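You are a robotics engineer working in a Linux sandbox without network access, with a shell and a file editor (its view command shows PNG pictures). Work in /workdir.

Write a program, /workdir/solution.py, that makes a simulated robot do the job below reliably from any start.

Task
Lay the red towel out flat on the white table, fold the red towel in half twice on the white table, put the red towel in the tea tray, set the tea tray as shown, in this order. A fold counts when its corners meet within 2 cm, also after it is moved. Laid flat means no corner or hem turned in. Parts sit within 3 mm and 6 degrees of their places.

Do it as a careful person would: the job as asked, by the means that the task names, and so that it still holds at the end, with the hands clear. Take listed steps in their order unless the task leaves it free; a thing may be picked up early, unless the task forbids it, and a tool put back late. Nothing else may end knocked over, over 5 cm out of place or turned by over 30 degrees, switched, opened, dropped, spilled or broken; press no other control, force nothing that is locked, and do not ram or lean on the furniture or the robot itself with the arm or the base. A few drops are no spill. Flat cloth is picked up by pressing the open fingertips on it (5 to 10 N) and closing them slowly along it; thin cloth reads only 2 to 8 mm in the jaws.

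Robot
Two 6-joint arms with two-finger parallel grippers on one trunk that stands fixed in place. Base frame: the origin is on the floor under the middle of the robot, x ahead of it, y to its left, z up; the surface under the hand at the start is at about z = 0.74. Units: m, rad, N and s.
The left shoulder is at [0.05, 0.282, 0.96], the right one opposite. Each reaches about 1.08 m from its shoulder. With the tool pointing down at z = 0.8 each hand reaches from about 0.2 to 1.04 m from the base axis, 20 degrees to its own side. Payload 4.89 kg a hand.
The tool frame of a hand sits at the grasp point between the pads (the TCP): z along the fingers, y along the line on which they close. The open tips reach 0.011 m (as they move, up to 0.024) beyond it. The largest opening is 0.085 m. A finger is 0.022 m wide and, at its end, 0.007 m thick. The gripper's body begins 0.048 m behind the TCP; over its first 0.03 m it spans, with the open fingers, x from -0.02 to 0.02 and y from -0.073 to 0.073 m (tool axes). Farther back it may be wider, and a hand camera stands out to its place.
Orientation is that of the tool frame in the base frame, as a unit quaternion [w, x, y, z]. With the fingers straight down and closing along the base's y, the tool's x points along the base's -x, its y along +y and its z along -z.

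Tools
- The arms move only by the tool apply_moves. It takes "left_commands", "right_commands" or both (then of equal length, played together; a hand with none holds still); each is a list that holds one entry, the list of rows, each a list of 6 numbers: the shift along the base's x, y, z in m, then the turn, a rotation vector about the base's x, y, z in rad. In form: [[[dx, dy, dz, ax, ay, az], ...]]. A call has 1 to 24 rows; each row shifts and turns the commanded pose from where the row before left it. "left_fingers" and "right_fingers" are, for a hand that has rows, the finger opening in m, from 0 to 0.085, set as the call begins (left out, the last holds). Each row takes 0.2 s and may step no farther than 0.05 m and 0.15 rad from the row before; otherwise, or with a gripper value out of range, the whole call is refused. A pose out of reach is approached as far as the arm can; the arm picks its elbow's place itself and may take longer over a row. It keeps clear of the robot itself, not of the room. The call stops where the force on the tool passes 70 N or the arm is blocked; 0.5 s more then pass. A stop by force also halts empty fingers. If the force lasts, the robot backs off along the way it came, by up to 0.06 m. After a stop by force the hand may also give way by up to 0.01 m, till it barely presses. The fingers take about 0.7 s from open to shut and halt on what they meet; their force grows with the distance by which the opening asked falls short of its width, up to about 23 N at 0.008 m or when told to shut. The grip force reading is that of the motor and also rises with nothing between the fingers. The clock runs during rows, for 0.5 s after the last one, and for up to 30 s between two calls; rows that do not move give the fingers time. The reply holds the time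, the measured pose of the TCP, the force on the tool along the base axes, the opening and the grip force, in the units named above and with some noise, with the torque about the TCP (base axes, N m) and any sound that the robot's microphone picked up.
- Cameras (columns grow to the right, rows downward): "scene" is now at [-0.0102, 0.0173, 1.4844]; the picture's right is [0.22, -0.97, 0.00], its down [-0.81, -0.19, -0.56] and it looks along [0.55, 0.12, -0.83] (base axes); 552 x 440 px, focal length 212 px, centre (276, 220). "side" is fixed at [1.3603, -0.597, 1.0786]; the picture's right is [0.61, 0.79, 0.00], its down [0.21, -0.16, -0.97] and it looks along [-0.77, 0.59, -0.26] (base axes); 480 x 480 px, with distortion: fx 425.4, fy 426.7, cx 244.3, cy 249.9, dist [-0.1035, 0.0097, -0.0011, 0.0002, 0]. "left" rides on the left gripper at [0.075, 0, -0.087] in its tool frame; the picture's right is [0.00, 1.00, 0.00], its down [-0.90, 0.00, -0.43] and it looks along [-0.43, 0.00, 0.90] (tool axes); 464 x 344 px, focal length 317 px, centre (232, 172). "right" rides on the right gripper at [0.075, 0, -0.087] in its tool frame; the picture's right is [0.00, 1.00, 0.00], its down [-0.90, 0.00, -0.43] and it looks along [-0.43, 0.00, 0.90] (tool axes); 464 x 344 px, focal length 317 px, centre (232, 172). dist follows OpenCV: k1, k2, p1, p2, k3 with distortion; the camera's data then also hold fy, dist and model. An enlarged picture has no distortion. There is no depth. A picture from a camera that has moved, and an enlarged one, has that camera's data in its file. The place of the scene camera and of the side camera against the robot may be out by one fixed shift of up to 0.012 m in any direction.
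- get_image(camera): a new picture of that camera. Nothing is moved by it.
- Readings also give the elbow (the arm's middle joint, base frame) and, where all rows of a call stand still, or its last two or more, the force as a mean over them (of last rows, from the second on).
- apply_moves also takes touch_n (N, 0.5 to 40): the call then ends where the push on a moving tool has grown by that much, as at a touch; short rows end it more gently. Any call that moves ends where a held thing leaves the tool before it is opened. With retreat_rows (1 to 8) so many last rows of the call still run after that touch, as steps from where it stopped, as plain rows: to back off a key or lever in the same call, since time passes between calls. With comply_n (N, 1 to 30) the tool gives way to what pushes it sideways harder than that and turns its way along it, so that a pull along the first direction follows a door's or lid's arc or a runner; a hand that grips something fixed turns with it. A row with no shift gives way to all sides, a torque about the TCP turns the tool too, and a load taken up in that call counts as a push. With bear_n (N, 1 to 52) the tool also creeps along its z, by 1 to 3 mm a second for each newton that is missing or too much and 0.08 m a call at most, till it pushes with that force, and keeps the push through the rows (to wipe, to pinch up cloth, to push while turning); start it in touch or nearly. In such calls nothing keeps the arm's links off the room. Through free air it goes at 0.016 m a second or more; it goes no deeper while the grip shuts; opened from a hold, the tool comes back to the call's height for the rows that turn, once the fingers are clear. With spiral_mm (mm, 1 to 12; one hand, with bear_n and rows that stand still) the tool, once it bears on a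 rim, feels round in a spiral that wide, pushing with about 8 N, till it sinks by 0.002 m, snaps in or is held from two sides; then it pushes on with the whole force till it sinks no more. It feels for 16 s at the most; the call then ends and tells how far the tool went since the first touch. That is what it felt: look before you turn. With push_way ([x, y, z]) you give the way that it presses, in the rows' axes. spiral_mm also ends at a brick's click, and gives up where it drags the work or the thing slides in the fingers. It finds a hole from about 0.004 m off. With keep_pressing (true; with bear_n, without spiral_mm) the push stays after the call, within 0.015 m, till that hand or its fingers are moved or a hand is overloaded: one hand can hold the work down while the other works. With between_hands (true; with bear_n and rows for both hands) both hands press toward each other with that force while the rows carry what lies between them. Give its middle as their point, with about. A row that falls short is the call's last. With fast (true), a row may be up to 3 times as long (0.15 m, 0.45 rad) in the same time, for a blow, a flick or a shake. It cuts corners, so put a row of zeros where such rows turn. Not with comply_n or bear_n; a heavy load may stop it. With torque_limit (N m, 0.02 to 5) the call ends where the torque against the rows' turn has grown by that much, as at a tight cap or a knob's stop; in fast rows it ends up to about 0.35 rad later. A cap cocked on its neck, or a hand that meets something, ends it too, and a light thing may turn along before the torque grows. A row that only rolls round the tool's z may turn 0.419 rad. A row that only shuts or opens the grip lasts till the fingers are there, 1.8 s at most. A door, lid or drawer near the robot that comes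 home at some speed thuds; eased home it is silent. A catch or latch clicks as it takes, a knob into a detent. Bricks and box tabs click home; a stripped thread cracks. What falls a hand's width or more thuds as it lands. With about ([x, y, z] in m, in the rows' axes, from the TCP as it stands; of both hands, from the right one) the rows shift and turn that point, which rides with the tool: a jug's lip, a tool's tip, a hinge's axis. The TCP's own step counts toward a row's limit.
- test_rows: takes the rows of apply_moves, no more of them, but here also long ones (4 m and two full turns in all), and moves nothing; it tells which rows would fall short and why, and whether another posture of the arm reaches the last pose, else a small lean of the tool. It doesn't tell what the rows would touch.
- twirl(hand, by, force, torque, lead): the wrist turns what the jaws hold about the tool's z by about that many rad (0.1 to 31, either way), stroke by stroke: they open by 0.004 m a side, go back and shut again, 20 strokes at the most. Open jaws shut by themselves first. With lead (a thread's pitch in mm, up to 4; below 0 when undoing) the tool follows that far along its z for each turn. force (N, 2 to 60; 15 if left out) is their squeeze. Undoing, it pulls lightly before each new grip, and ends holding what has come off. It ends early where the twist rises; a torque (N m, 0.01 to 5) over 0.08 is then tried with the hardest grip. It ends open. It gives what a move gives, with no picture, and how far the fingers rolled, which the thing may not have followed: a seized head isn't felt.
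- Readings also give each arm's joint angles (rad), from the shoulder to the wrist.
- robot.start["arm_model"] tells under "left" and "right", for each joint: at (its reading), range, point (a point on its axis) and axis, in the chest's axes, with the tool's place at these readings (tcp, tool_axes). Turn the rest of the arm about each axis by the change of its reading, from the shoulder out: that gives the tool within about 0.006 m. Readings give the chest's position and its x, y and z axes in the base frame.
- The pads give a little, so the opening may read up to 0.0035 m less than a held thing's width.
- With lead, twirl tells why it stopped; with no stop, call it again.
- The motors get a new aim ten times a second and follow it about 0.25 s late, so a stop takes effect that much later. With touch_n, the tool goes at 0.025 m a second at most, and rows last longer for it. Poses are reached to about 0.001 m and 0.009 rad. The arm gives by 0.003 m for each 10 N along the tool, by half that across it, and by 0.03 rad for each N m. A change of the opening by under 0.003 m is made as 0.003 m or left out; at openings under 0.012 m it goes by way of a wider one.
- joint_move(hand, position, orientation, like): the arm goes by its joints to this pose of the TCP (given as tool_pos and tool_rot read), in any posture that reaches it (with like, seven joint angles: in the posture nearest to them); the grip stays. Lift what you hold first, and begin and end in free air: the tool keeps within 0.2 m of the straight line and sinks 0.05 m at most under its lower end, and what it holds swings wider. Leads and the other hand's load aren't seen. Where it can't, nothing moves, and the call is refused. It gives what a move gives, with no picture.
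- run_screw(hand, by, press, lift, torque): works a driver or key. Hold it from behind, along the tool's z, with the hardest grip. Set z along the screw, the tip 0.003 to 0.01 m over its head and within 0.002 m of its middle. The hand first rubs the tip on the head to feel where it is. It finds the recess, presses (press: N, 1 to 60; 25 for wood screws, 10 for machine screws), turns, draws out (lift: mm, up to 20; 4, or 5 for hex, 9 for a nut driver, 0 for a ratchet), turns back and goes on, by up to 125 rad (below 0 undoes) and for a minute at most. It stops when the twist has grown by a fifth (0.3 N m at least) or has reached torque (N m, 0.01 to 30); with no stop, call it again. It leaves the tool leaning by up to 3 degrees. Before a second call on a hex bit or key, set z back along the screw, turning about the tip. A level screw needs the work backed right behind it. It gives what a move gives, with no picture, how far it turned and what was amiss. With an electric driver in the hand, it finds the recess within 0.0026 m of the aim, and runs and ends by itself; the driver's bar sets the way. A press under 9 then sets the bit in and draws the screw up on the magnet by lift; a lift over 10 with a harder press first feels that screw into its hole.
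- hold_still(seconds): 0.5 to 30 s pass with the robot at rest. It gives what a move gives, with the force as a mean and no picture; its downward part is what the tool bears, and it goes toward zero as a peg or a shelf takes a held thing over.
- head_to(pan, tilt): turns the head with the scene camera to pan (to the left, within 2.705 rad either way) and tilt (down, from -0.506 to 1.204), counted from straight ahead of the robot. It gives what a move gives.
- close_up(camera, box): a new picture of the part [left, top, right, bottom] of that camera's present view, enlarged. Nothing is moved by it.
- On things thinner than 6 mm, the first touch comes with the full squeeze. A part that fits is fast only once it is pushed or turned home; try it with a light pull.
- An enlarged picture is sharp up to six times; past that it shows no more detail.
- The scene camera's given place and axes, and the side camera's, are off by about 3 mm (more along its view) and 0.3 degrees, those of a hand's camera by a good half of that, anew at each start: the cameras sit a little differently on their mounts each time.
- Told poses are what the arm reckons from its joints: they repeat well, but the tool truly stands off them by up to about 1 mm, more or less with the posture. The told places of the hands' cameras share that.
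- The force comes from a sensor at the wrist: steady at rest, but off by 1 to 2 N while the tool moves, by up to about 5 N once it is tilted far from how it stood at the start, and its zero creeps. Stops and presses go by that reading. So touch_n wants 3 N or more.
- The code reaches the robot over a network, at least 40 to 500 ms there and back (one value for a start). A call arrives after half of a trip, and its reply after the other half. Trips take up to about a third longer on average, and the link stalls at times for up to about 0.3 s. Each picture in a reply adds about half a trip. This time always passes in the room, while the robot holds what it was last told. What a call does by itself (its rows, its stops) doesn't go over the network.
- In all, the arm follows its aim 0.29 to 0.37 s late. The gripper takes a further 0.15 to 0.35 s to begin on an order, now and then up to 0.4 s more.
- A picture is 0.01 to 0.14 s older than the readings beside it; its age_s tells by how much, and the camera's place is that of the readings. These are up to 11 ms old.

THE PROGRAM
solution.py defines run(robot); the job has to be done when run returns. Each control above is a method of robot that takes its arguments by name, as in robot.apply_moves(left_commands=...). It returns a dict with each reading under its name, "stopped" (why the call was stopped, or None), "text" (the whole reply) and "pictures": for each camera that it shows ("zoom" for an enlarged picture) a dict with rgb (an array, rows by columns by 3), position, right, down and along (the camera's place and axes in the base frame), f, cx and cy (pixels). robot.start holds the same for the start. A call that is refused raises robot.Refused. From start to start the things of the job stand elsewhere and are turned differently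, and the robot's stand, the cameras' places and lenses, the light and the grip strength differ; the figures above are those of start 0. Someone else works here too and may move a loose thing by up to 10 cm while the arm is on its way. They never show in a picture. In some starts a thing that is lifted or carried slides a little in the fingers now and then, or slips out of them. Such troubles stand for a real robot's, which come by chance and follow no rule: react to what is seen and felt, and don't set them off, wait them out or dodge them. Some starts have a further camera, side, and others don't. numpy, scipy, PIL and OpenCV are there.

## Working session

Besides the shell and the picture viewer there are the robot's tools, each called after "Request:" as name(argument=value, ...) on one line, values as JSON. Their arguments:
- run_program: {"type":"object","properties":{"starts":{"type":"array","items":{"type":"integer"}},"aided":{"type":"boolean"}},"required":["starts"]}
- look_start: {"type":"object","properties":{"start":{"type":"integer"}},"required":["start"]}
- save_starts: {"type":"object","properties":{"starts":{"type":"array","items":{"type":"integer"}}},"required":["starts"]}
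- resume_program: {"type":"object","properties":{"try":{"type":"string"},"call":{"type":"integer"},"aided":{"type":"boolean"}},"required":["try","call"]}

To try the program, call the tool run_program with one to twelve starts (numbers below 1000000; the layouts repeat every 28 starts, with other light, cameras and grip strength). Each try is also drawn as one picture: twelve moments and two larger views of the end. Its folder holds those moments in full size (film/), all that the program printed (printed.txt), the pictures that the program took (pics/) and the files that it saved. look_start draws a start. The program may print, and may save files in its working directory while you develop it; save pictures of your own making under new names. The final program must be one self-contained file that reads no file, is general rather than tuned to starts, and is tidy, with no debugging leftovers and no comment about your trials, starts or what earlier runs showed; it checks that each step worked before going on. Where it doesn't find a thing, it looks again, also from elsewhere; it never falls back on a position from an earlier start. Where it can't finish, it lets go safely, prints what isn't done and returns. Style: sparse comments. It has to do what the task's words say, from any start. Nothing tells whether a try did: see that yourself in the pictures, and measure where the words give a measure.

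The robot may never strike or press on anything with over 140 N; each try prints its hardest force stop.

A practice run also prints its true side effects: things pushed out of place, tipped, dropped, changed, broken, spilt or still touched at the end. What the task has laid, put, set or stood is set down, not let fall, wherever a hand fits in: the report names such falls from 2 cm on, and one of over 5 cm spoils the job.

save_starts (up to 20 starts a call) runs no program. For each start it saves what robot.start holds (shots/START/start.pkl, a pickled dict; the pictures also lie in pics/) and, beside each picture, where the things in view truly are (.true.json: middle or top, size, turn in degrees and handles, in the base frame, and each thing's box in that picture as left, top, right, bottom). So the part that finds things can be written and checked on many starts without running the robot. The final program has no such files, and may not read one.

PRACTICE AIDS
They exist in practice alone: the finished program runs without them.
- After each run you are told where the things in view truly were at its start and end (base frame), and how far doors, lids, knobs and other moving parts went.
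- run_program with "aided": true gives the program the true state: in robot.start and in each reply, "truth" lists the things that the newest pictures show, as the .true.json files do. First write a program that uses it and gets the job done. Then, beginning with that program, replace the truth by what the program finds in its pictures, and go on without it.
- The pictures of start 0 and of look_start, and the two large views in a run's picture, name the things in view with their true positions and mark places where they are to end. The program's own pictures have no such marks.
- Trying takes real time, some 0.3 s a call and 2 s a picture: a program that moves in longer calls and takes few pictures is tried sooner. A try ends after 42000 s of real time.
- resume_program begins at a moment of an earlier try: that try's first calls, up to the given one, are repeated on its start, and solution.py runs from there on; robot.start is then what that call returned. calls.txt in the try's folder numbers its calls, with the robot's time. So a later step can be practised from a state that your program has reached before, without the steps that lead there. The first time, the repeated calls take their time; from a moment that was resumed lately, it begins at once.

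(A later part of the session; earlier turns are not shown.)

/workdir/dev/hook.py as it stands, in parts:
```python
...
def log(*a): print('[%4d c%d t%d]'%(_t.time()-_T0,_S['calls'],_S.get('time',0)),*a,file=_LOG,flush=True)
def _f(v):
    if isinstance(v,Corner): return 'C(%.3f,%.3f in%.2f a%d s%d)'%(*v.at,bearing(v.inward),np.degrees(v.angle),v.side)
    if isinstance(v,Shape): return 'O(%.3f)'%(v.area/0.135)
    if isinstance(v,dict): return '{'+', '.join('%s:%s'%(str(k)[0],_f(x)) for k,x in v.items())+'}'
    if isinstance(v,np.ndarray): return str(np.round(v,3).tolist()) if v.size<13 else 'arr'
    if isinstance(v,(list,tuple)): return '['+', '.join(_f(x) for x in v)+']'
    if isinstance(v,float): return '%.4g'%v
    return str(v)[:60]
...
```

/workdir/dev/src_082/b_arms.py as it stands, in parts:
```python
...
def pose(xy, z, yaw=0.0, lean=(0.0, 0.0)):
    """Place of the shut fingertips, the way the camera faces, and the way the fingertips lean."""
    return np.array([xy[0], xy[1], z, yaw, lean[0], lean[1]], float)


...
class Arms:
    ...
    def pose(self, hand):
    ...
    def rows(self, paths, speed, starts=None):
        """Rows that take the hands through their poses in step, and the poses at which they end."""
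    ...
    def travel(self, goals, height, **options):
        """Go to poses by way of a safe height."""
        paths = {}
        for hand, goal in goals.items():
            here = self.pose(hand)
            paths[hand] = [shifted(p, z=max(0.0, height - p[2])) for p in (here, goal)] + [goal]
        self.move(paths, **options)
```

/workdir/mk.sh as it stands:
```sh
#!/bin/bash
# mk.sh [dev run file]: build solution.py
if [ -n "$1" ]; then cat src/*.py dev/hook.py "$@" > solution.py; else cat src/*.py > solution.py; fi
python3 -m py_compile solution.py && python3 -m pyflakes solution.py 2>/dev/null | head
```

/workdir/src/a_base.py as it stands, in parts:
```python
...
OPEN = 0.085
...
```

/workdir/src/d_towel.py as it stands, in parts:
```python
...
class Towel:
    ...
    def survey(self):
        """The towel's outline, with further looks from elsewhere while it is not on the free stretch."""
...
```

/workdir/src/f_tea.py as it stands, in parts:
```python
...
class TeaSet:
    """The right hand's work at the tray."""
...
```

```bash
cd /workdir; cat src/f_tea.py
```

```text
# ---------------------------------------------------------------- seeing the tea set

TRAY, TRAY_FLOOR, TRAY_TOP = 0.29, TABLE_Z + 0.004, TABLE_Z + 0.024
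# circle: height and radius of its plainest edge; hold: the fingertips' height on it; seated: its foot's z in place
Kind = namedtuple("Kind", "name circle radius tall hold seated")
Thing = namedtuple("Thing", "kind at")
HOLDER = Kind("glass holder", (0.028, 0.0227), 0.024, 0.03, 0.010, TRAY_FLOOR)
GLASS = Kind("tea glass", (0.079, 0.024), 0.025, 0.08, 0.05, TRAY_FLOOR + 0.005)
SHAKER = Kind("sugar shaker", (0.047, 0.025), 0.028, 0.064, 0.019, TRAY_FLOOR)
FALLEN = Kind("fallen glass", None, 0.045, 0.05, 0.008, None)
RING = Kind("ring", (0.008, 0.027), 0.029, 0.01, None, TRAY_FLOOR)
WIDE_RING = RING._replace(circle=(0.008, 0.031))
COUNT = {HOLDER: 3, GLASS: 3, SHAKER: 1}
RINGS = np.array([[-0.105, 0.101], [-0.04, 0.101], [0.025, 0.101], [0.099, 0.101]])  # from the tray's middle
TOWEL_BAY = np.array([0.0, -0.043])


def stencil(size, grid):
    """Offsets from the middle cell of a patch of the grid."""
    reach = int(size / grid.step)
    return np.moveaxis(np.mgrid[-reach:reach + 1, -reach:reach + 1], 0, -1) * grid.step


def likeness(views, kind, grid, base):
    """For each cell, how well the edges in the views run along the circle of a thing standing there."""
    height, radius = kind.circle
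    points = grid.points(base + height)
    edges, count = 0.0, 0.0
    for view in views:
        image = np.sqrt(view.sample(view.rgb, points) + 20)
        gx, gy = (ndimage.gaussian_filter(image, (0.8, 0.8, 0), order=o) for o in ((1, 0, 0), (0, 1, 0)))
        sees = ndimage.binary_erosion(view.sees(points), iterations=3)
        edges = edges + sees * ((gx + 1j * gy) ** 2).sum(2) / ((gx ** 2 + gy ** 2).sum(2) + 0.015)
        count = count + sees
    offsets = stencil(radius + 0.004, grid) @ [1, 1j]
    ring = np.exp(-((abs(offsets) - radius) / grid.step) ** 2)
    kernel = ring / ring.sum() * np.exp(-2j * np.angle(offsets))
    return signal.fftconvolve(edges / np.maximum(count, min(2, len(views))), kernel, "same").real


def peak(score, grid):
    """The place and the value of a score's summit."""
    top = np.array(np.unravel_index(score.argmax(), score.shape))
    low = np.maximum(top - 3, 0)
    patch = score[low[0]:top[0] + 4, low[1]:top[1] + 4]
    return grid.place(low + ndimage.center_of_mass(np.maximum(patch - score.max() + 0.15, 0))), float(score.max())


def golden(r, g, b):
    return (g - b > 0.28 * (r + 20)) & (g > 0.6 * r)


def teal(r, g, b):
    return np.minimum(g, b) > 1.3 * r + 6


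def crimson(r, g, b):
    return (r > 1.4 * np.maximum(g, b) + 8) & (g < 1.3 * b + 10)


def pale_blue(r, g, b):
    return (np.minimum(g, b) > 1.02 * r + 1) & (g < 1.3 * r)


def share(views, grid, z, colour):
    """For each cell, the share of the views that see it in a colour."""
    points = grid.points(z)
    sees = [view.sees(points) for view in views]
    hits = [seen & colour(*np.moveaxis(view.sample(view.rgb, points), 2, 0)) for view, seen in zip(views, sees)]
    return (np.sum(hits, 0) / np.maximum(np.sum(sees, 0), 1)).astype(np.float32)


def beyond_tray(offsets, angle):
    """How far outside the tray's rim places lie, given from its middle."""
    return abs(offsets @ turn(z=angle)[:2, :2]).max(-1) - TRAY / 2


def find_tray(views, grid):
    """The middle of the golden square and the bearing of one of its sides."""
    gold = share(views, grid, TRAY_TOP - 0.003, golden)

    def fit(angle):
        out = beyond_tray(stencil(0.75 * TRAY, grid), angle)
        band = -np.sign(out) * (abs(out) < 0.008)
        return *peak(signal.fftconvolve(gold, 2 * band / abs(band).sum(), "same"), grid), angle

    angle = max(map(fit, np.linspace(-0.8, 0.8, 33)), key=lambda f: f[1])[2]
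    middle, score, angle = max(map(fit, angle + np.linspace(-0.04, 0.04, 9)), key=lambda f: f[1])
    if score < 0.25:
        raise Trouble("the tray is not in sight")
    return middle, angle


def find_things(views, grid, middle, angle):
    cells = grid.points(0)[..., :2]
    on_tray = beyond_tray(cells - middle, angle) < 0
    scores = {kind: np.where(on_tray, likeness(views, kind, grid, kind.seated), likeness(views, kind, grid, TABLE_Z))
              for kind in (GLASS, SHAKER, HOLDER)}
    scores[SHAKER] += np.minimum(cv2.blur(share(views, grid, TABLE_Z + 0.03, teal), (61, 61)), 0.05) * 6 - 0.25
    scores[HOLDER] -= 0.5 * cv2.blur(share(views, grid, TABLE_Z + 0.03, golden), (31, 31))
    things = []
    for kind, score in scores.items():
        for _ in range(COUNT[kind]):
            for other in things:
                score[np.linalg.norm(cells - other.at, axis=2) < 0.04] = 0
            if score.max() > 0.52:
                things.append(Thing(kind, peak(score, grid)[0]))
    return things


def find_fallen(views, grid):
    """The red band of a glass that lies on its side and the bearing of its rim, if there is one."""
    band, body, rim = (share(views, grid, TABLE_Z + 0.035, colour) for colour in (crimson, pale_blue, golden))

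    def fit(angle):
        along, across = np.moveaxis(stencil(0.06, grid) @ turn(z=angle)[:2, :2], 2, 0)

        def mean(image, middle, half):
            part = (abs(across) < 0.014) & (abs(along + middle) < half)
            return np.maximum(signal.fftconvolve(image, part / part.sum(), "same"), 0)

        score = np.cbrt(mean(band, 0, 0.003) * mean(body, -0.026, 0.018) * mean(body, 0.015, 0.007))
        return *peak(score * (0.8 + 0.2 * mean(rim, 0.029, 0.003)), grid), angle

    at, score, angle = max(map(fit, np.arange(-np.pi, np.pi, 0.1)), key=lambda f: f[1])
    return (at, angle) if score > 0.4 else None


# ---------------------------------------------------------------- setting the tray

Job = namedtuple("Job", "kind ring seat")
JOBS = [Job(HOLDER, k, RING) for k in range(3)] + [Job(GLASS, k, HOLDER) for k in range(3)] + [Job(SHAKER, 3, WIDE_RING)]
OVER_ALL = TABLE_Z + 0.11


def off_line(point, a, b):
    along = np.clip((point - a) @ (b - a) / max(dist(a, b) ** 2, 1e-9), 0, 1)
    return dist(point, a + along * (b - a))


class TeaSet:
    """The right hand's work at the tray."""

    def __init__(self, arms, edge):
        self.arms, self.edge = arms, edge
        self.middle = self.angle = None
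        self.things, self.fallen = [], None
        self.bias = np.zeros(2)  # of the hand camera, at yaw 0
        self.done = []

    def on_tray(self, offset, angle=None):
        return self.middle + turn(z=self.angle if angle is None else angle)[:2, :2] @ offset

    def floor(self, at):
        return TRAY_FLOOR if beyond_tray(at - self.middle, self.angle) < 0 else TABLE_Z

    def contains(self, places):
        return self.middle is not None and beyond_tray(places - self.middle, self.angle).max() < 0

    def in_place(self, job):
        """Whether the last survey shows the part at its ring; a glass hides its holder."""
        return any(dist(t.at, self.on_tray(RINGS[job.ring])) < 0.012 for t in self.things
                   if t.kind == job.kind or (t.kind, job.kind) == (GLASS, HOLDER))

    def survey(self, aside=0.0):
        """Find the tray and the parts in views along the parts' row and over the tray."""
        arms, views = self.arms, []
        arms.travel({"left": pose((0.85, 0.3), 1.1, lean=(0.3, 0))}, 0.9, fingers=OPEN)
        row = [(x + aside, 0.45, 0.99 + abs(aside)) for x in np.linspace(0.66, 0.3, 5)]
        for x, y, z in row + [(x, 0.3, 1.03) for x in ((0.38, 0.56, 0.7) if aside else (0.38,))]:
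            arms.travel({"right": pose((x, self.edge + y), z, -1.35, (0, 0.12))}, 0.95, fingers=OPEN, rest=1)
            views.append(arms.look("right"))
        coarse = Grid((0.15, self.edge - 0.05), (0.85, self.edge + 0.58), 0.002)
        self.middle, angle = find_tray(views, coarse)
        grid = Grid((0.2, self.edge), (0.8, self.edge + 0.58), 0.001)
        angles = wrap(angle + np.arange(4) * np.pi / 2)
        if self.angle is None:
            rings = ndimage.maximum_filter(likeness(views, RING, grid, TRAY_FLOOR), 21)
            self.angle = max(angles, key=lambda a: grid.at(rings, [self.on_tray(r, a) for r in RINGS[:3]]).sum())
        self.angle = min(angles, key=lambda a: abs(wrap(a - self.angle)))
        fallen = find_fallen(views, coarse)
        self.things = [t for t in find_things(views, grid, self.middle, self.angle)
                       if not fallen or dist(t.at, fallen[0]) > 0.035]
        self.fallen = fallen if sum(t.kind == GLASS for t in self.things) < COUNT[GLASS] else None
        self.done = [job for job in self.done if self.in_place(job)]

    def take_stock(self):
        """Survey, and again from elsewhere while something is missing."""
        for aside in (0.0, 0.045, -0.02):
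            try:
                self.survey(aside)
            except Trouble as trouble:
                print("Looking again:", trouble)
                continue
            if self.fallen or len(self.things) + sum(job.kind == GLASS for job in self.done) >= len(JOBS):
                return
        if self.middle is None:
            raise Trouble("the tray is not in sight")

    def sight(self, kind, at, base, yaw):
        """The exact middle of a thing that is under the hand."""
        grid = Grid(at - 0.06, at + 0.06, 0.001)
        views = [self.arms.look("right")]
        score = likeness(views, kind, grid, base)
        if kind is SHAKER:
            # Its body, seen past the lid, makes a second circle.
            score -= 3 * cv2.blur(share(views, grid, base + kind.circle[0], teal), (33, 33))
        found, score = peak(score * (np.linalg.norm(grid.points(0)[..., :2] - at, axis=2) < 0.024), grid)
        if score < 0.42:
            raise Trouble(f"the {kind.name} is not where it was")
        return found - turn(z=yaw)[:2, :2] @ self.bias

    def pinpoint(self, kind, at, base, yaw):
        for _ in range(2):
            self.arms.travel({"right": pose(at, max(OVER_ALL, base + kind.tall + 0.055), yaw)}, OVER_ALL,
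                             fingers=OPEN, rest=2)
            at, before = self.sight(kind, at, base, yaw), at
            if dist(at, before) < 0.012:
                break
        return at

    def calibrate(self):
        """Find the hand camera's error from two opposite looks at one ring."""
        back, front = (self.pinpoint(RING, self.on_tray(RINGS[2]), TRAY_FLOOR, yaw) for yaw in (np.pi, 0.0))
        if dist(back, front) > 0.016:
            raise Trouble("two looks at a ring disagree")
        self.bias += (front - back) / 2

    def roomy_yaw(self, kind, at, base):
        """The yaw at which the fingers around a part keep clearest of its neighbours."""

        def room(yaw):
            least = 0.012
            for other in self.things:
                rise = TABLE_Z + other.kind.tall + 0.005 - base - kind.hold
                if rise > 0 and dist(other.at, at) > 0.02:
                    hand = np.interp(rise, (0.02, 0.045, 0.07), (0.012, 0.018, 0.022)), \
                        kind.radius + np.interp(rise, (0.02, 0.045, 0.07), (0.018, 0.036, 0.046))
                    beyond = abs((other.at - at) @ turn(z=yaw)[:2, :2]) - hand
                    least = min(least, np.linalg.norm(np.maximum(beyond, 0)) - other.kind.radius)
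            return least - 0.002 * abs(yaw - 0.2 * (at[0] < 0.3))

        return max(np.arange(-0.6, 2.6, 0.1), key=room)

    def carry_height(self, kind, start, via, goal):
        """The least height of a part's foot on a way between two places."""
        height = TRAY_TOP + 0.02
        for other in self.things:
            gap = min(off_line(other.at, start, via), off_line(other.at, via, goal)) - other.kind.radius
            top = TABLE_Z + other.kind.tall + 0.008
            if dist(other.at, start) > 0.02 and gap < 0.08:
                height = max(height, top + 0.008 if gap < kind.radius + 0.012 else top - kind.hold - 0.01)
        return height

    def holding(self, kind):
        least, most = (0.028, 0.052) if kind is FALLEN else (2 * kind.radius - 0.008, 2 * kind.radius + 0.004)
        if not least < self.arms.width("right") < most:
            raise Trouble(f"the {kind.name} is not in the fingers")

    def close_on(self, kind, grasp):
        arms = self.arms
        if arms.feel("right", grasp, 5):
            if arms.pose("right")[2] > grasp[2] + 0.012:
                raise Trouble(f"the fingers met something at the {kind.name}")
            arms.shift(["right"], z=0.002)
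        arms.grip(["right"], 0.0, 4)
        self.holding(kind)

    def pick(self, part):
        arms, kind, base = self.arms, part.kind, self.floor(part.at)
        if any(dist(part.at, self.on_tray(ring)) < 0.012 for ring in RINGS):
            base = kind.seated
        yaw = self.roomy_yaw(kind, part.at, base)
        at = self.pinpoint(kind, part.at, base, yaw)
        arms.move({"right": pose(at, OVER_ALL - 0.018, yaw)}, 0.15, fingers=2 * kind.radius + 0.014)
        low = pose(at, base + kind.tall + 0.012, yaw)
        if arms.pose("right")[2] > low[2] + 0.005 and arms.feel("right", low, 5):
            raise Trouble(f"the fingers met something over the {kind.name}")
        if dist(self.sight(kind, at, base, yaw), at) > 0.005:
            raise Trouble(f"the {kind.name} has moved")
        self.close_on(kind, pose(at, base + kind.hold, yaw))
        self.things = [t for t in self.things if t is not part]
        return at

    def set_down(self, kind, at, base, rim, yaw):
        """Lower the held part past a rim till it stands; tells whether it got down to its base."""
        arms = self.arms

        def lack():
            return arms.pose("right")[2] - kind.hold - base

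        arms.move({"right": pose(at, rim + kind.hold + 0.012, yaw)}, 0.1, rest=1)
        self.holding(kind)
        arms.feel("right", pose(at, base + kind.hold - 0.012, yaw), 4, 0.012)
        if lack() > 0.004 and rim > base:
            arms.grip(["right"], None, 4, bear_n=8, spiral_mm=4)
        return lack() < max(0.004, (rim - base) / 2)

    def open_hand(self):
        arms = self.arms
        arms.grip(["right"], min(arms.width("right") + 0.011, OPEN), 3)
        arms.move({"right": shifted(arms.pose("right"), z=0.03)}, 0.08)

    def let_go(self):
        """Open the hand, first lowering what it still grips till that stands."""
        arms, here = self.arms, self.arms.pose("right")
        if arms.width("right") > 0.02 and arms.now["right_grasp_force"] > 8:
            arms.feel("right", pose(here, self.floor(here[:2]) + 0.004, here[3], here[4:]), 4)
        self.open_hand()

    def release(self, kind, at):
        self.open_hand()
        self.things.append(Thing(kind, at))
        return self.things[-1]

    def carry(self, kind, start, goal, yaw):
        """Bring the held part over a place, going round tall things rather than over them."""
        here = self.arms.pose("right")
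        vias = [(start + goal) / 2] + [np.array([goal[0], y]) for y in np.linspace(goal[1], start[1], 5)[1:]]
        via = min(vias, key=lambda via: self.carry_height(kind, start, via, goal))
        z = self.carry_height(kind, start, via, goal) + kind.hold
        self.arms.move({"right": [pose(here, z, here[3]), pose(via, z, (here[3] + yaw) / 2), pose(goal, z, yaw)]}, 0.12)
        self.holding(kind)

    def take_fallen(self, at, angle):
        """Grip a lying glass at its waist; tells whether its rim is on the camera's side."""
        arms = self.arms
        pan = arm_span("right", pose(at, OVER_ALL))[1]

        def facing(rim_side):
            return pan + np.clip(wrap(angle + np.pi * rim_side - pan), -2.85, 2.85)

        rim_side = at[1] - 0.11 * np.sin(facing(True)) < self.edge + 0.54
        for z in (OVER_ALL + 0.02, OVER_ALL - 0.015):
            arms.travel({"right": pose(at, z, facing(rim_side))}, z, fingers=OPEN, rest=2)
            found = find_fallen([arms.look("right")], Grid(at - 0.1, at + 0.1, 0.002))
            if not found:
                raise Trouble("the fallen glass is not where it was")
            at, angle = found
        waist = at - 0.012 * heading(angle)
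        arms.move({"right": pose(waist, OVER_ALL - 0.02, facing(rim_side))}, 0.1, fingers=0.058)
        self.close_on(FALLEN, pose(waist, self.floor(waist) + FALLEN.hold, facing(rim_side)))
        return rim_side

    def stand_up(self):
        """Carry the fallen glass to the table's edge and stand it there with the hand level."""
        arms = self.arms
        spot = np.array([max(0.7, self.middle[0] + 0.28), self.edge + 0.065])
        if not self.take_fallen(*self.fallen):
            self.carry(FALLEN, arms.pose("right")[:2], spot + 0.1 * Y, np.pi)
            self.set_down(FALLEN, spot + 0.1 * Y, TABLE_Z, TABLE_Z, np.pi)
            self.open_hand()
            self.take_fallen(spot + 0.1 * Y, np.pi)
        self.carry(FALLEN, arms.pose("right")[:2], spot, -np.pi / 2)
        level = pose(spot, TABLE_Z + 0.036, -np.pi / 2, (0, 1.52))
        arms.move({"right": [pose(spot, TABLE_Z + 0.07, -np.pi / 2, (0, 0.6)), shifted(level, z=0.025)]}, 0.1, rest=2)
        self.holding(FALLEN)
        arms.feel("right", shifted(level, z=-0.012), 3, 0.012)
        arms.grip(["right"], 0.07, 4)
        arms.move({"right": [shifted(level, -0.07 * Y), pose(spot - 0.07 * Y, 0.92, -np.pi / 2, (0, 0.7)),
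                             pose(spot, 0.92, -np.pi / 2)]}, 0.12)
        self.things.append(Thing(GLASS, spot - 0.014 * Y))

    def set_aside(self, kind, start):
        """Stand the held part on a free patch of the table."""
        spots = [np.array([x, self.edge + 0.42]) for x in np.arange(0.3, 0.7, 0.02)]
        spot = max(spots, key=lambda at: min([0.1, beyond_tray(at - self.middle, self.angle) + 0.04]
                                             + [dist(at, t.at) for t in self.things]) - 0.01 * dist(at, start))
        yaw = self.roomy_yaw(kind, spot, TABLE_Z)
        self.carry(kind, start, spot, yaw)
        self.set_down(kind, spot, TABLE_Z, TABLE_Z, yaw)
        return self.release(kind, spot)

    def bring(self, job):
        kind, seat = job.kind, self.on_tray(RINGS[job.ring])
        taken = [self.on_tray(RINGS[other.ring]) for other in self.done if other.kind == kind]
        free = [t for t in self.things if t.kind == kind and all(dist(t.at, at) > 0.02 for at in taken)]
        if not free:
            raise Trouble(f"no {kind.name} is in sight")
        part = min(free, key=lambda t: dist(t.at, seat) + 2 * abs(t.at[1] - seat[1]))
        if dist(part.at, seat) < 0.05:
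            part = self.set_aside(kind, self.pick(part))
        yaw = wrap(2 * self.angle) / 2
        seat = self.pinpoint(job.seat, seat, TRAY_FLOOR, yaw)
        for allowed in (0.0018, 0.0025, 0.003):
            self.carry(kind, self.pick(part), seat, yaw)
            if not self.set_down(kind, seat, kind.seated, TRAY_FLOOR + job.seat.tall, yaw):
                self.set_aside(kind, seat)
                raise Trouble(f"the {kind.name} did not go into its place")
            part = self.release(kind, seat)
            miss = self.pinpoint(kind, seat, kind.seated, yaw) - seat
            if np.linalg.norm(miss) < 0.003:
                self.bias[1] += 0.5 * miss @ left_of(heading(yaw))
            if np.linalg.norm(miss) < allowed:
                return
        raise Trouble(f"the {kind.name} is off its place")

    def set_tray(self):
        """Bring the parts that are not in place, till a survey shows them all there."""
        for _ in range(8):
            self.take_stock()
            if len(self.done) == len(JOBS):
                return
            try:
                if not self.bias.any():
                    self.calibrate()
                if self.fallen:
                    self.stand_up()
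                for job in JOBS:
                    if job not in self.done:
                        self.bring(job)
                        self.done.append(job)
            except Trouble as trouble:
                print("Trying again:", trouble)
                self.let_go()
        raise Trouble("these are not in place: " + ", ".join(job.kind.name for job in JOBS if job not in self.done))
```

```bash
cd /workdir; ls runs/088_start197; cat runs/088_start197/log.txt | tail -60; tail -40 runs/088_start197/calls.txt | cut -c1-250; cat dev/hook.py dev/r11.py dev/p.py
```

```text
calls.txt
film
film.png
log.txt
o_001_1.png
o_002_1.png
o_003_2.png
o_004_1.png
o_005_2.png
o_006_1.png
o_007_2.png
o_008_1.png
o_009_3.png
o_010_4.png
o_011_4.png
o_012_1.png
o_013_3.png
o_014_1.png
o_015_3.png
o_016_1.png
o_017_1.png
o_018_1.png
o_019_1.png
o_020_1.png
o_021_1.png
pics
printed.txt
solution.py
[1455 c236 t524] ! sight the tea glass is not where it was 0.21
[1455 c236 t524] ! pick the tea glass is not where it was
[1455 c236 t524] ! bring the tea glass is not where it was
[1460 c241 t532] ! TEA survey the right hand fell short
[1462 c244 t536] ! TEA survey the right hand fell short
[1464 c247 t540] ! TEA survey the right hand fell short
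[1467 c249 t543] pin glass holder (0.4215,0.0054) moved 5.3 yaw 0.0 sc 0.92 err(0.5,-0.6) z0.744 t0
[1469 c251 t546] ! sight the tea glass is not where it was 0.25
[1469 c251 t546] ! pin the tea glass is not where it was 0.25 err(-96.0,13.4) z0.740 t0
[1469 c251 t546] ! pick the tea glass is not where it was
[1469 c251 t546] ! bring the tea glass is not where it was
[1473 c256 t553] ! TEA survey the right hand fell short
[1475 c259 t557] ! TEA survey the right hand fell short
[1477 c262 t560] ! TEA survey the right hand fell short
[1480 c264 t563] pin glass holder (0.4215,0.0057) moved 5.0 yaw 0.0 sc 0.92 err(0.5,-0.3) z0.744 t0
[1482 c266 t567] ! sight the tea glass is not where it was 0.27
[1482 c266 t567] ! pin the tea glass is not where it was 0.27 err(-96.0,13.4) z0.740 t0
[1482 c266 t567] ! pick the tea glass is not where it was
[1482 c266 t567] ! bring the tea glass is not where it was
[1486 c271 t574] ! TEA survey the right hand fell short
[1488 c274 t578] ! TEA survey the right hand fell short
[1491 c277 t581] ! TEA survey the right hand fell short
[1493 c279 t584] pin glass holder (0.4214,0.0055) moved 5.1 yaw 0.0 sc 0.92 err(0.4,-0.5) z0.744 t0
[1495 c281 t588] ! sight the tea glass is not where it was 0.21
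[1495 c281 t588] ! pin the tea glass is not where it was 0.21 err(-96.0,13.4) z0.740 t0
[1495 c281 t588] ! pick the tea glass is not where it was
[1495 c281 t588] ! bring the tea glass is not where it was
[1499 c286 t595] ! TEA survey the right hand fell short
[1501 c289 t598] ! TEA survey the right hand fell short
[1503 c292 t602] ! TEA survey the right hand fell short
[1506 c294 t605] pin glass holder (0.4215,0.0055) moved 5.3 yaw 0.0 sc 0.92 err(0.5,-0.5) z0.744 t0
[1508 c296 t609] ! sight the tea glass is not where it was 0.22
[1508 c296 t609] ! pin the tea glass is not where it was 0.22 err(-96.0,13.4) z0.740 t0
[1508 c296 t609] ! pick the tea glass is not where it was
[1508 c296 t609] ! bring the tea glass is not where it was
[1512 c301 t616] ! TEA survey the right hand fell short
[1515 c304 t620] ! TEA survey the right hand fell short
[1517 c307 t623] ! TEA survey the right hand fell short
[1520 c309 t627] pin glass holder (0.4215,0.0057) moved 5.0 yaw 0.0 sc 0.92 err(0.5,-0.3) z0.744 t0
[1522 c311 t630] ! sight the tea glass is not where it was 0.21
[1522 c311 t630] ! pin the tea glass is not where it was 0.21 err(-96.0,13.4) z0.740 t0
[1522 c311 t630] ! pick the tea glass is not where it was
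[1522 c311 t630] ! bring the tea glass is not where it was
[1526 c316 t637] ! TEA survey the right hand fell short
[1528 c319 t641] ! TEA survey the right hand fell short
[1530 c322 t645] ! TEA survey the right hand fell short
[1533 c324 t648] pin glass holder (0.4215,0.0056) moved 5.1 yaw 0.0 sc 0.93 err(0.5,-0.4) z0.744 t0
[1535 c326 t651] ! sight the tea glass is not where it was 0.23
[1535 c326 t651] ! pin the tea glass is not where it was 0.23 err(-96.0,13.4) z0.740 t0
[1535 c326 t651] ! pick the tea glass is not where it was
[1535 c326 t651] ! bring the tea glass is not where it was
[1539 c331 t658] ! TEA survey the right hand fell short
[1541 c334 t662] ! TEA survey the right hand fell short
[1544 c337 t666] ! TEA survey the right hand fell short
[1546 c339 t669] pin glass holder (0.4215,0.0054) moved 5.3 yaw 0.0 sc 0.93 err(0.5,-0.6) z0.744 t0
[1548 c341 t672] ! sight the tea glass is not where it was 0.25
[1548 c341 t672] ! pin the tea glass is not where it was 0.25 err(-96.0,13.4) z0.740 t0
[1548 c341 t672] ! pick the tea glass is not where it was
[1548 c341 t672] ! bring the tea glass is not where it was
[1551 c345 t678] END
306 622.8 s apply_moves
307 623.8 s apply_moves
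308 627.0 s apply_moves
309 627.3 s get_image
310 630.4 s apply_moves
311 630.7 s get_image
312 632.3 s apply_moves
313 633.6 s apply_moves
314 635.1 s apply_moves
315 636.2 s apply_moves
316 637.5 s apply_moves
317 639.0 s apply_moves
318 640.1 s apply_moves
319 641.2 s apply_moves
320 642.7 s apply_moves
321 644.0 s apply_moves
322 645.1 s apply_moves
323 648.2 s apply_moves
324 648.5 s get_image
325 651.6 s apply_moves
326 651.9 s get_image
327 653.5 s apply_moves
328 654.8 s apply_moves
329 656.3 s apply_moves
330 657.4 s apply_moves
331 658.7 s apply_moves
332 660.2 s apply_moves
333 661.3 s apply_moves
334 662.4 s apply_moves
335 663.9 s apply_moves
336 665.0 s apply_moves
337 666.0 s apply_moves
338 669.1 s apply_moves
339 669.4 s get_image
340 672.5 s apply_moves
341 672.8 s get_image
342 674.5 s apply_moves
343 675.8 s apply_moves
344 677.1 s apply_moves
345 678.3 s apply_moves


# ======== development hook
from scipy import optimize
import time as _t, pickle as _pk, functools as _ft, traceback as _tb
_LOG=open('log.txt','w'); _T0=_t.time(); _S={'n':0,'truth':None,'calls':0,'depth':0}
def log(*a): print('[%4d c%d t%d]'%(_t.time()-_T0,_S['calls'],_S.get('time',0)),*a,file=_LOG,flush=True)
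def _f(v):
    if isinstance(v,Corner): return 'C(%.3f,%.3f in%.2f a%d s%d)'%(*v.at,bearing(v.inward),np.degrees(v.angle),v.side)
    if isinstance(v,Shape): return 'O(%.3f)'%(v.area/0.135)
    if isinstance(v,dict): return '{'+', '.join('%s:%s'%(str(k)[0],_f(x)) for k,x in v.items())+'}'
    if isinstance(v,np.ndarray): return str(np.round(v,3).tolist()) if v.size<13 else 'arr'
    if isinstance(v,(list,tuple)): return '['+', '.join(_f(x) for x in v)+']'
    if isinstance(v,float): return '%.4g'%v
    return str(v)[:60]
def _towel():
    for t in _S['truth'] or []:
        if t['name']=='red towel': return t
def _tt(t):
    c=np.array(t['own_corners']); d=np.linalg.norm(c-np.roll(c,-1,0),axis=1)
    return 'TRUE %s sides %s top %s open %s'%(t['own_corners'],(d*1000).astype(int).tolist(),t['top_z'],t['lies_open'])
_call=Arms.call
def _c(self,tool,**a):
    r=_call(self,tool,**a); _S['calls']+=1; _S['time']=self.now['time']; _S['arms']=self
    if r.get('truth'): _S['truth']=r['truth']
    if r.get('stopped') and 'as much as was asked' not in r['stopped']: log('   stop:',r['stopped'][:110])
    return r
Arms.call=_c
def _wrap(cls,name,args=True,truth=False,width=False,side=False):
    f=getattr(cls,name)
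    @_ft.wraps(f)
    def w(self,*a,**k):
        if args: log('>',name,*[_f(x) for x in a])
        try: r=f(self,*a,**k)
        except Trouble as e:
            log('!',name,e); raise
        arms=_S.get('arms')
        if side and SIDECAM and 'side' in arms.robot.start.get('pictures',{'side':1}):
            try: arms.call('get_image',camera='side')
            except Trouble: pass
        t=_towel()
        if r is not None or truth or width:
            log('<',name,_f(r) if r is not None else '', 'w %.4f %.4f'%(arms.width('left'),arms.width('right')) if width else '', _tt(t) if truth and t else '')
        return r
    setattr(cls,name,w)
SIDECAM=False
_oi=Outline.__init__
def _o(self,*a,**k):
    _oi(self,*a,**k)
    P=TOP.points(CLOTH_Z)[::2,::2]; im=np.zeros(P.shape,np.uint8)
    for v in self.views:
        s=v.sees(P); im[s]=np.clip(v.sample(v.rgb,P)[s][:,::-1],0,255)
    im[tuple((self.cells//2).T)]=(0,255,0)
    c=lambda p:tuple(int(round(a)) for a in ((np.array(p[:2])-TOP.low)/TOP.step/2)[::-1])
    t=_towel()
    for i,m in enumerate(t['own_corners'] if t else []): cv2.circle(im,c(m),3,[(0,0,0),(255,0,0),(255,0,255),(0,200,255)][i],-1)
    x0=0.22 if self.middle[0]<0.6 else 0.6
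    (a,b),(d,e)=c((x0,-0.38)),c((x0+0.5,0.28)); im=np.ascontiguousarray(im[b:e,a:d][::-1,::-1])
    cv2.putText(im,'c%d v%d %.2f/%s'%(_S['calls'],len(self.views),self.area/0.135,t and t['lies_open']),(3,14),0,0.45,(0,255,255),1)
    _S['n']+=1; cv2.imwrite('o_%03d_%s.png'%(_S['n'],len(self.views)),im)
Outline.__init__=_o
for _n in ('survey','inspect','left_view'): _wrap(Towel,_n,args=False,truth=True)
for _n in ('open_out','fetch','brush','draw_out'): _wrap(Towel,_n)
_wrap(Towel,'pinch',width=True); _wrap(Towel,'stretch',args=False,width=True)
_wrap(Towel,'best_hem',args=False); _wrap(Towel,'lay_diagonal')
_ins=Towel.inspect
def _ins2(self,shape):
    shape=_ins(self,shape); fr=shape.frame(); t=_towel()
    if shape.area>0.6*LONG*SHORT: log('ST',(sides(fr)*1000).round().astype(int).tolist(),(shape.dents(fr)*1000).astype(int).tolist(),_depths(shape),'FLAT' if self.is_flat(shape,STRAIGHT) else 'G' if self.near_hem_is_straight(shape,STRAIGHT) else 'b')
    return shape
Towel.inspect=_ins2
_la=Towel.lay_away; _lt=Towel.lay_toward
def _la2(self,c,s): log('LAY','far' if c['left'].side<0 else 'over'); return _la(self,c,s)
def _lt2(self,c,s): log('LAY near'); return _lt(self,c,s)
Towel.lay_away=_la2; Towel.lay_toward=_lt2
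def _depths(shape):
    w=_towel()
    if not w: return ''
    c=np.array(w['own_corners']); fr=shape.frame()
    ins=cv2.distanceTransform(shape.mask.astype(np.uint8),cv2.DIST_L2,5)
    _,idx=optimize.linear_sum_assignment(np.linalg.norm(fr[:,None]-c[None,:,:2],axis=2))
    c=c[idx]
    return 'in %s z %s d %s'%(TOP.at(ins,c[:,:2]).round().astype(int).tolist(),((c[:,2]-0.74)*1000).round().astype(int).tolist(),(sides(c)*1000).astype(int).tolist())
def _corn():
    w=_towel()
    if not w: return ''
    c=np.array(w['own_corners']); D=np.linalg.norm(c[:,None]-c[None],axis=2)
    return 'top %s '%w['top_z']+'D '+' '.join('%d'%(1000*D[i,j]) for i,j in((0,3),(1,2),(0,1),(2,3),(0,2),(1,3)))
def said(label,shape):
    fr=shape.frame(); log(label,'at',_f(fr[0]),'sides',_f((sides(fr)*1000).round()),'dents',_f(shape.dents(fr)*1000//1),_corn(),_cs())
def peek(t,label='',side=True):
    a=t.arms
    if side and 'side' in SIDES: a.call('get_image',camera='side')
    else: a.call('get_image',camera='right')
    w=_towel()
    if w:
        c=np.array(w['own_corners']); D=np.linalg.norm(c[:,None]-c[None],axis=2)
        log('PEEK',label,'w %.4f %.4f'%(a.width('left'),a.width('right')),w['own_corners'],'top',w['top_z'],'d03 %d d12 %d d01 %d d23 %d d02 %d d13 %d'%tuple(1000*D[i,j] for i,j in((0,3),(1,2),(0,1),(2,3),(0,2),(1,3))))
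SIDES=['side']
def C(t,label,cam='right'):
    t.arms.call('get_image',camera=cam); c=np.array(_towel()['own_corners'])
    log('%-10s'%label,'w %.4f %.4f'%(t.arms.width('left'),t.arms.width('right')),' '.join('(%d,%d,%d)'%tuple(np.round((p-[0,0,0.74])*1000)) for p in c),'top',_towel()['top_z'])
    return c
def _cs():
    w=_towel()
    return ' '.join('(%d,%d,%d)'%tuple(np.round((np.array(p)-[0,0,0.74])*1000)) for p in w['own_corners']) if w else ''
def zoom(t,p,half,name):
    a=t.arms; v=View(a.call('get_image',camera='side')['pictures']['side']); u=v.project(np.array([p]))[0]
    r=a.call('close_up',camera='side',box=[int(u[0]-half),int(u[1]-half),int(u[0]+half),int(u[1]+half)])
    _S['n']+=1; cv2.imwrite('z_%03d_%s.png'%(_S['n'],name),cv2.resize(np.asarray(r['pictures']['zoom']['rgb'])[...,::-1],(250,250),interpolation=cv2.INTER_AREA))
def _near(kind,at):
    c=[t for t in _S['truth'] or [] if kind.name in t['name']]
    if not c: return ''
    t=min(c,key=lambda t:dist(t['centre'][:2],at)); return 'err(%.1f,%.1f) z%.3f t%s'%(*(1000*(at-t['centre'][:2])),t['foot_top_z'][0],t['tilt'])
if 'TeaSet' in globals():
    _pk0=peak
    def peak(s,g):
        r=_pk0(s,g); _S['sc']=_S.get('sc',[])+[round(float(r[1]),2)]; return r
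    _pp=TeaSet.pinpoint
    def _pp2(self,kind,at,base,yaw):
        try: r=_pp(self,kind,at,base,yaw)
        except Trouble as e: log('! pin',e,_S['sc'][-1],_near(kind,at)); raise
        log('pin',kind.name,'(%.4f,%.4f) moved %.1f yaw %.1f sc'%(*r,1000*dist(r,at),yaw),_S['sc'][-1],_near(kind,r)); return r
    TeaSet.pinpoint=_pp2
    _sv=TeaSet.survey
    def _sv2(self,*a):
        _S['sc']=[]
        try: _sv(self,*a)
        except Trouble as e: log('! TEA survey',e); raise
        log('TEA tray',_f(self.middle),'%.3f'%self.angle,''.join(t.kind.name.split()[1][0] for t in self.things),_S['sc'][-len(self.things):],'tray %.2f'%max(_S['sc'][:42]),_f(self.fallen))
        log('   ',[_near(t.kind,t.at) for t in self.things])
    TeaSet.survey=_sv2
    _sd=TeaSet.set_down
    def _sd2(self,kind,at,base,rim,yaw):
        r=_sd(self,kind,at,base,rim,yaw); a=self.arms; p=a.pose('right')
        log('down',r,'lack %.1f off %s'%(1000*(p[2]-kind.hold-base),_f((1000*(p[:2]-at)).round(1))),'F',_f(a.force('right')),'w',a.width('right'),'g',a.now['right_grasp_force']); return r
    TeaSet.set_down=_sd2
    _si=TeaSet.sight
    def _si2(self,kind,at,base,yaw):
        low=self.arms.pose('right')[2]<0.845
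        try: r=_si(self,kind,at,base,yaw)
        except Trouble as e: log('! sight',e,_S['sc'][-1]); raise
        if low: log('   low look',_S['sc'][-1],'off %.1f'%(1000*dist(r,at)))
        return r
    TeaSet.sight=_si2
    _wrap(TeaSet,'take_fallen',width=True); _wrap(TeaSet,'stand_up')
    _wrap(TeaSet,'bring',args=False); _wrap(TeaSet,'pick',args=False,width=True)
    _call1=Arms.call
    def _c1(self,tool,**a):
        r=_call1(self,tool,**a)
        if 'spiral_mm' in a: log('SPIRAL',r['stopped'],r['text'][:200].replace('\n',' '))
        return r
    Arms.call=_c1
_lg=Towel.let_go
def _lg2(self):
    if any(HELD<self.arms.width(h)<0.016 for h in HANDS): log('> let_go')
    return _lg(self)
Towel.let_go=_lg2
def _stage(name,label):
    f=getattr(Folder,name)
    def w(self,*a,**k):
        try: r=f(self,*a,**k)
        except Trouble as e: log('!',label,e); raise
        if r is not None: said(label,r)
        return r
    setattr(Folder,name,w)
_stage('fold_lengthwise','FOLD1'); _stage('fold_crosswise','FOLD2'); _stage('put_in','PUT'); _stage('settle','SETTLED')
_cv=Folder.close_view
def _cv2(self,at,*a):
    r=_cv(self,at,*a)
    if at[0]<0.6: said('IN',r)
    return r
Folder.close_view=_cv2
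_wrap(Folder,'back_off',args=False)
_c0=Arms.call
CAP=10000
def _cap(self,tool,**a):
    if _S['calls']>=CAP: log('CAP'); raise SystemExit
    return _c0(self,tool,**a)
Arms.call=_cap
_run0=run
def run(robot):
    try: _run0(robot)
    except SystemExit: pass
    log('END')
CAP=650
```

```bash
cd /workdir; grep -n "TEA\|bring\|pin \|sight\|pick\|down " runs/088_start197/log.txt | head -50; cat runs/088_start197/printed.txt | head -30; grep -n "" runs/088_start197/calls.txt | sed -n 228,248p
```

```text
36:[1059 c113 t277] TEA tray [0.394, -0.091] 0.000 gggshhh [0.88, 0.86, 0.83, 0.8, 0.89, 0.85, 0.84] tray 0.55 None
39:[1311 c146 t354] TEA tray [0.395, -0.091] 0.000 gggshhh [0.89, 0.86, 0.84, 0.78, 0.89, 0.85, 0.8] tray 0.49 None
41:[1321 c149 t368] pin ring (0.4226,0.0041) moved 6.9 yaw 3.1 sc 0.85 
42:[1326 c152 t376] pin ring (0.4189,0.0072) moved 3.3 yaw 0.0 sc 0.96 
43:[1329 c154 t379] pin ring (0.2906,0.0055) moved 5.0 yaw 0.0 sc 0.96 
44:[1331 c156 t382] pin glass holder (0.2620,0.1007) moved 2.9 yaw -0.5 sc 0.94 err(0.0,-0.3) z0.740 t0
46:[1339 c161 t392] < pick [0.262, 0.101] w 0.0851 0.0477 
47:[1347 c164 t399] down True lack 0.4 off [0.5, 0.2] F [0.5, 0.2, 0.1] w 0.0477 g 31.4
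48:[1352 c168 t405] pin glass holder (0.2911,0.0059) moved 0.6 yaw 0.0 sc 0.95 err(0.1,-0.1) z0.744 t0
49:[1355 c170 t407] pin ring (0.3560,0.0057) moved 4.9 yaw 0.0 sc 0.96 
50:[1357 c172 t410] pin glass holder (0.3655,0.1111) moved 3.0 yaw -0.3 sc 0.93 err(0.5,0.1) z0.740 t0
52:[1364 c177 t420] < pick [0.365, 0.111] w 0.0851 0.0480 
53:[1372 c180 t428] down True lack 0.0 off [0.3, 0.1] F [0.7, -0.1, 0.2] w 0.048 g 31.9
54:[1377 c184 t433] pin glass holder (0.3563,0.0065) moved 0.9 yaw 0.0 sc 0.93 err(0.3,0.5) z0.744 t0
55:[1379 c186 t436] pin ring (0.4209,0.0053) moved 5.3 yaw 0.0 sc 0.95 
56:[1382 c188 t439] pin glass holder (0.4448,0.1005) moved 1.9 yaw 0.7 sc 0.88 err(0.8,0.5) z0.740 t0
58:[1389 c193 t449] < pick [0.445, 0.1] w 0.0851 0.0474 
59:[1397 c196 t456] down True lack -0.8 off [0.5, 0.6] F [0.8, 0.0, 1.3] w 0.0474 g 31.8
60:[1402 c200 t462] pin glass holder (0.4216,0.0059) moved 1.0 yaw 0.0 sc 0.92 err(0.6,-0.1) z0.744 t0
61:[1404 c202 t464] pin glass holder (0.2913,0.0052) moved 5.4 yaw 0.0 sc 0.95 err(0.3,-0.8) z0.744 t0
62:[1407 c204 t467] pin tea glass (0.3266,0.1882) moved 2.8 yaw -0.0 sc 0.81 err(0.6,-0.8) z0.740 t0
64:[1412 c208 t475] < pick [0.327, 0.188] w 0.0851 0.0493 
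65:[1422 c211 t484] down True lack -0.2 off [0.2, -0.0] F [0.8, -0.4, 0.5] w 0.0493 g 31.7
66:[1426 c215 t489] pin tea glass (0.2912,0.0051) moved 0.2 yaw 0.0 sc 0.78 err(1.2,0.1) z0.749 t0
67:[1428 c217 t491] pin glass holder (0.3562,0.0055) moved 5.1 yaw 0.0 sc 0.93 err(0.2,-0.5) z0.744 t0
68:[1430 c219 t494] pin tea glass (0.4471,0.1888) moved 3.2 yaw -0.0 sc 0.79 err(0.1,-1.2) z0.740 t0
70:[1435 c223 t501] < pick [0.447, 0.189] w 0.0851 0.0493 
71:[1444 c226 t510] down True lack 0.2 off [0.5, 0.1] F [1.2, 0.3, 1.4] w 0.0493 g 31.7
72:[1448 c230 t516] pin tea glass (0.3567,0.0054) moved 0.5 yaw 0.0 sc 0.74 err(0.7,-0.6) z0.749 t0
73:[1450 c232 t518] pin glass holder (0.4216,0.0054) moved 5.4 yaw 0.0 sc 0.92 err(0.6,-0.6) z0.744 t0
74:[1453 c234 t521] pin tea glass (0.2395,0.1886) moved 2.8 yaw 0.2 sc 0.79 err(0.5,-0.4) z0.740 t0
75:[1455 c236 t524] ! sight the tea glass is not where it was 0.21
76:[1455 c236 t524] ! pick the tea glass is not where it was
77:[1455 c236 t524] ! bring the tea glass is not where it was
78:[1460 c241 t532] ! TEA survey the right hand fell short
79:[1462 c244 t536] ! TEA survey the right hand fell short
80:[1464 c247 t540] ! TEA survey the right hand fell short
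81:[1467 c249 t543] pin glass holder (0.4215,0.0054) moved 5.3 yaw 0.0 sc 0.92 err(0.5,-0.6) z0.744 t0
82:[1469 c251 t546] ! sight the tea glass is not where it was 0.25
83:[1469 c251 t546] ! pin the tea glass is not where it was 0.25 err(-96.0,13.4) z0.740 t0
84:[1469 c251 t546] ! pick the tea glass is not where it was
85:[1469 c251 t546] ! bring the tea glass is not where it was
86:[1473 c256 t553] ! TEA survey the right hand fell short
87:[1475 c259 t557] ! TEA survey the right hand fell short
88:[1477 c262 t560] ! TEA survey the right hand fell short
89:[1480 c264 t563] pin glass holder (0.4215,0.0057) moved 5.0 yaw 0.0 sc 0.92 err(0.5,-0.3) z0.744 t0
90:[1482 c266 t567] ! sight the tea glass is not where it was 0.27
91:[1482 c266 t567] ! pin the tea glass is not where it was 0.27 err(-96.0,13.4) z0.740 t0
92:[1482 c266 t567] ! pick the tea glass is not where it was
93:[1482 c266 t567] ! bring the tea glass is not where it was
Trying again: the tea glass is not where it was
Looking again: the right hand fell short
Looking again: the right hand fell short
Looking again: the right hand fell short
Trying again: the tea glass is not where it was
Looking again: the right hand fell short
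Looking again: the right hand fell short
Looking again: the right hand fell short
Trying again: the tea glass is not where it was
Looking again: the right hand fell short
Looking again: the right hand fell short
Looking again: the right hand fell short
Trying again: the tea glass is not where it was
Looking again: the right hand fell short
Looking again: the right hand fell short
Looking again: the right hand fell short
Trying again: the tea glass is not where it was
Looking again: the right hand fell short
Looking again: the right hand fell short
Looking again: the right hand fell short
Trying again: the tea glass is not where it was
Looking again: the right hand fell short
Looking again: the right hand fell short
Looking again: the right hand fell short
Trying again: the tea glass is not where it was
Looking again: the right hand fell short
Looking again: the right hand fell short
Looking again: the right hand fell short
Trying again: the tea glass is not where it was
Stopped: these are not in place: tea glass, sugar shaker
228:228 514.1 s apply_moves
229:229 516.0 s apply_moves
230:230 516.3 s get_image
231:231 518.6 s apply_moves
232:232 518.9 s get_image
233:233 521.9 s apply_moves
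234:234 522.2 s get_image
235:235 524.3 s apply_moves
236:236 524.6 s get_image
237:237 526.7 s apply_moves
238:238 528.0 s apply_moves
239:239 529.5 s apply_moves
240:240 531.4 s apply_moves
241:241 532.7 s apply_moves
242:242 534.2 s apply_moves
243:243 535.2 s apply_moves
244:244 536.3 s apply_moves
245:245 537.8 s apply_moves
246:246 538.9 s apply_moves
247:247 540.0 s apply_moves
248:248 543.1 s apply_moves
```

View /workdir/runs/088_start197/film.png

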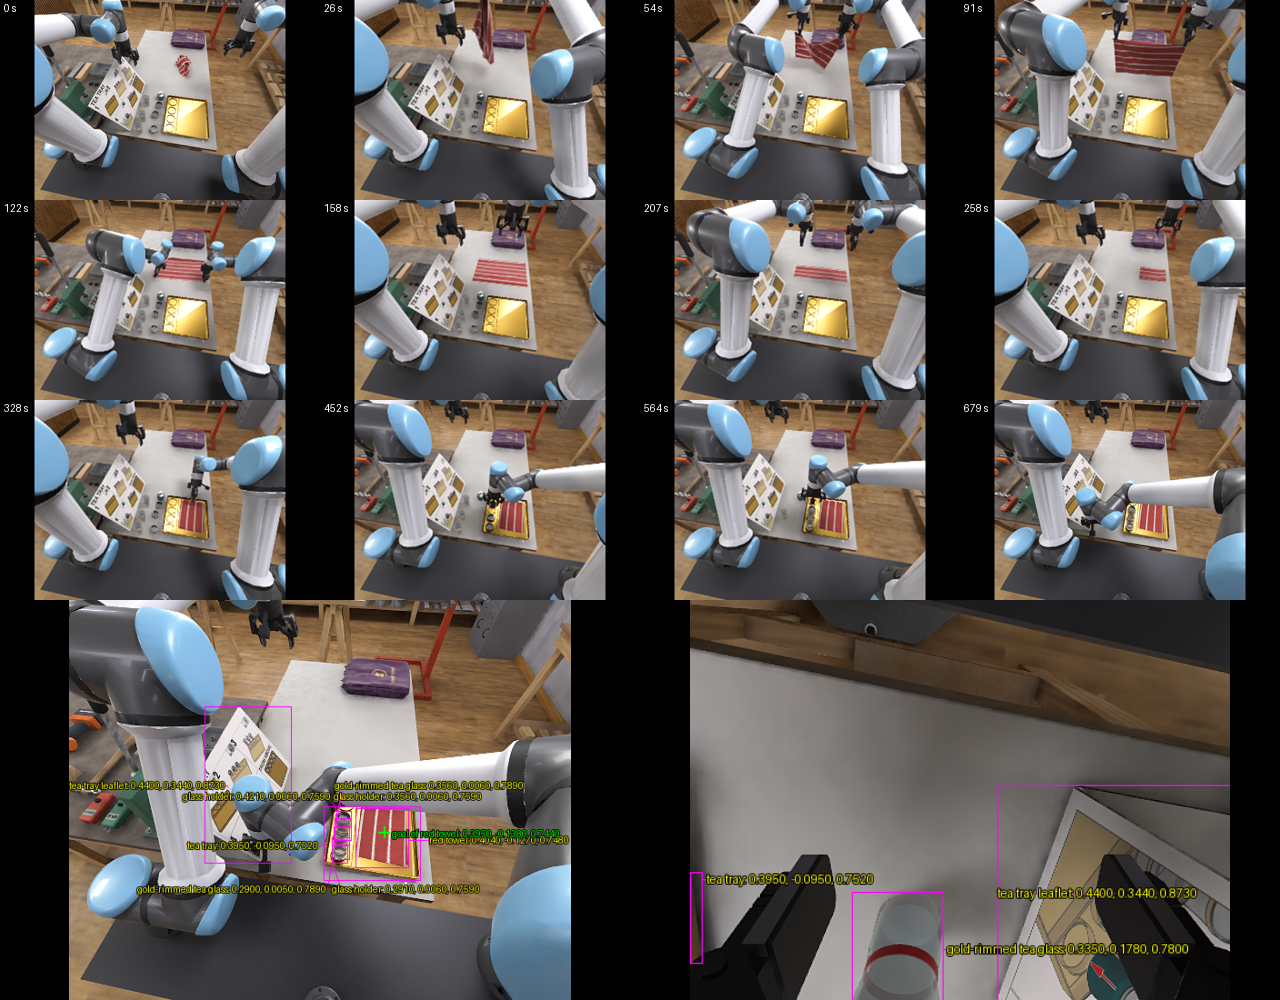

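```bash
cd /workdir; cat dev/x.py; cat > dev/p.py <<'EOF'
def run(robot):
    arms=Arms(robot); edge=-0.281
    tea=TeaSet(arms,edge)
    _pl=Arms.play
    def pl(self,rows,fingers=None,**o):
        r=_pl(self,rows,fingers,**o)
        log(list(rows),len(list(rows.values())[0]),'L',_f(self.pose('left')),'R',_f(self.pose('right')),self.now['right_joint angles'],self.now['text'][:300].split('time')[0].replace('\n',' '))
        return r
    Arms.play=pl
    arms.travel({"left": pose((0.85, 0.3), 1.1, lean=(0.3, 0))}, 0.9, fingers=OPEN)
    arms.travel({"right": pose((0.42,0.005),0.9)},0.9)
    arms.travel({"right": pose((0.2395,0.1886),0.875,0.2)},0.85)
    try: tea.survey()
    except Trouble as e: log('T',e)
    try: tea.survey(0.045)
    except Trouble as e: log('T',e)
EOF
./mk.sh dev/p.py
```

```text
def setup(robot,edge):
    arms=Arms(robot); t=Folder(arms); t.edge=edge; t.mid=edge+LONG/2+0.022; _S['arms']=arms; return arms,t
_ZV={}
def zm(t,cam,p,half,name,size=330):
    a=t.arms
    if cam not in _ZV: _ZV[cam]=View(a.call('get_image',camera=cam)['pictures'][cam])
    v=_ZV[cam]; u=v.project(np.array([p]))[0]; h=half*v.f/dist(p,v.origin)
    r=a.call('close_up',camera=cam,box=[int(u[0]-h),int(u[1]-0.75*h),int(u[0]+h),int(u[1]+0.75*h)])
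    im=cv2.resize(np.asarray(r['pictures']['zoom']['rgb'])[...,::-1],(size,int(size*0.75)),interpolation=cv2.INTER_AREA)
    _S['n']+=1; cv2.imwrite('z_%03d_%s.png'%(_S['n'],name),im); log('zm',name,_cs())
```

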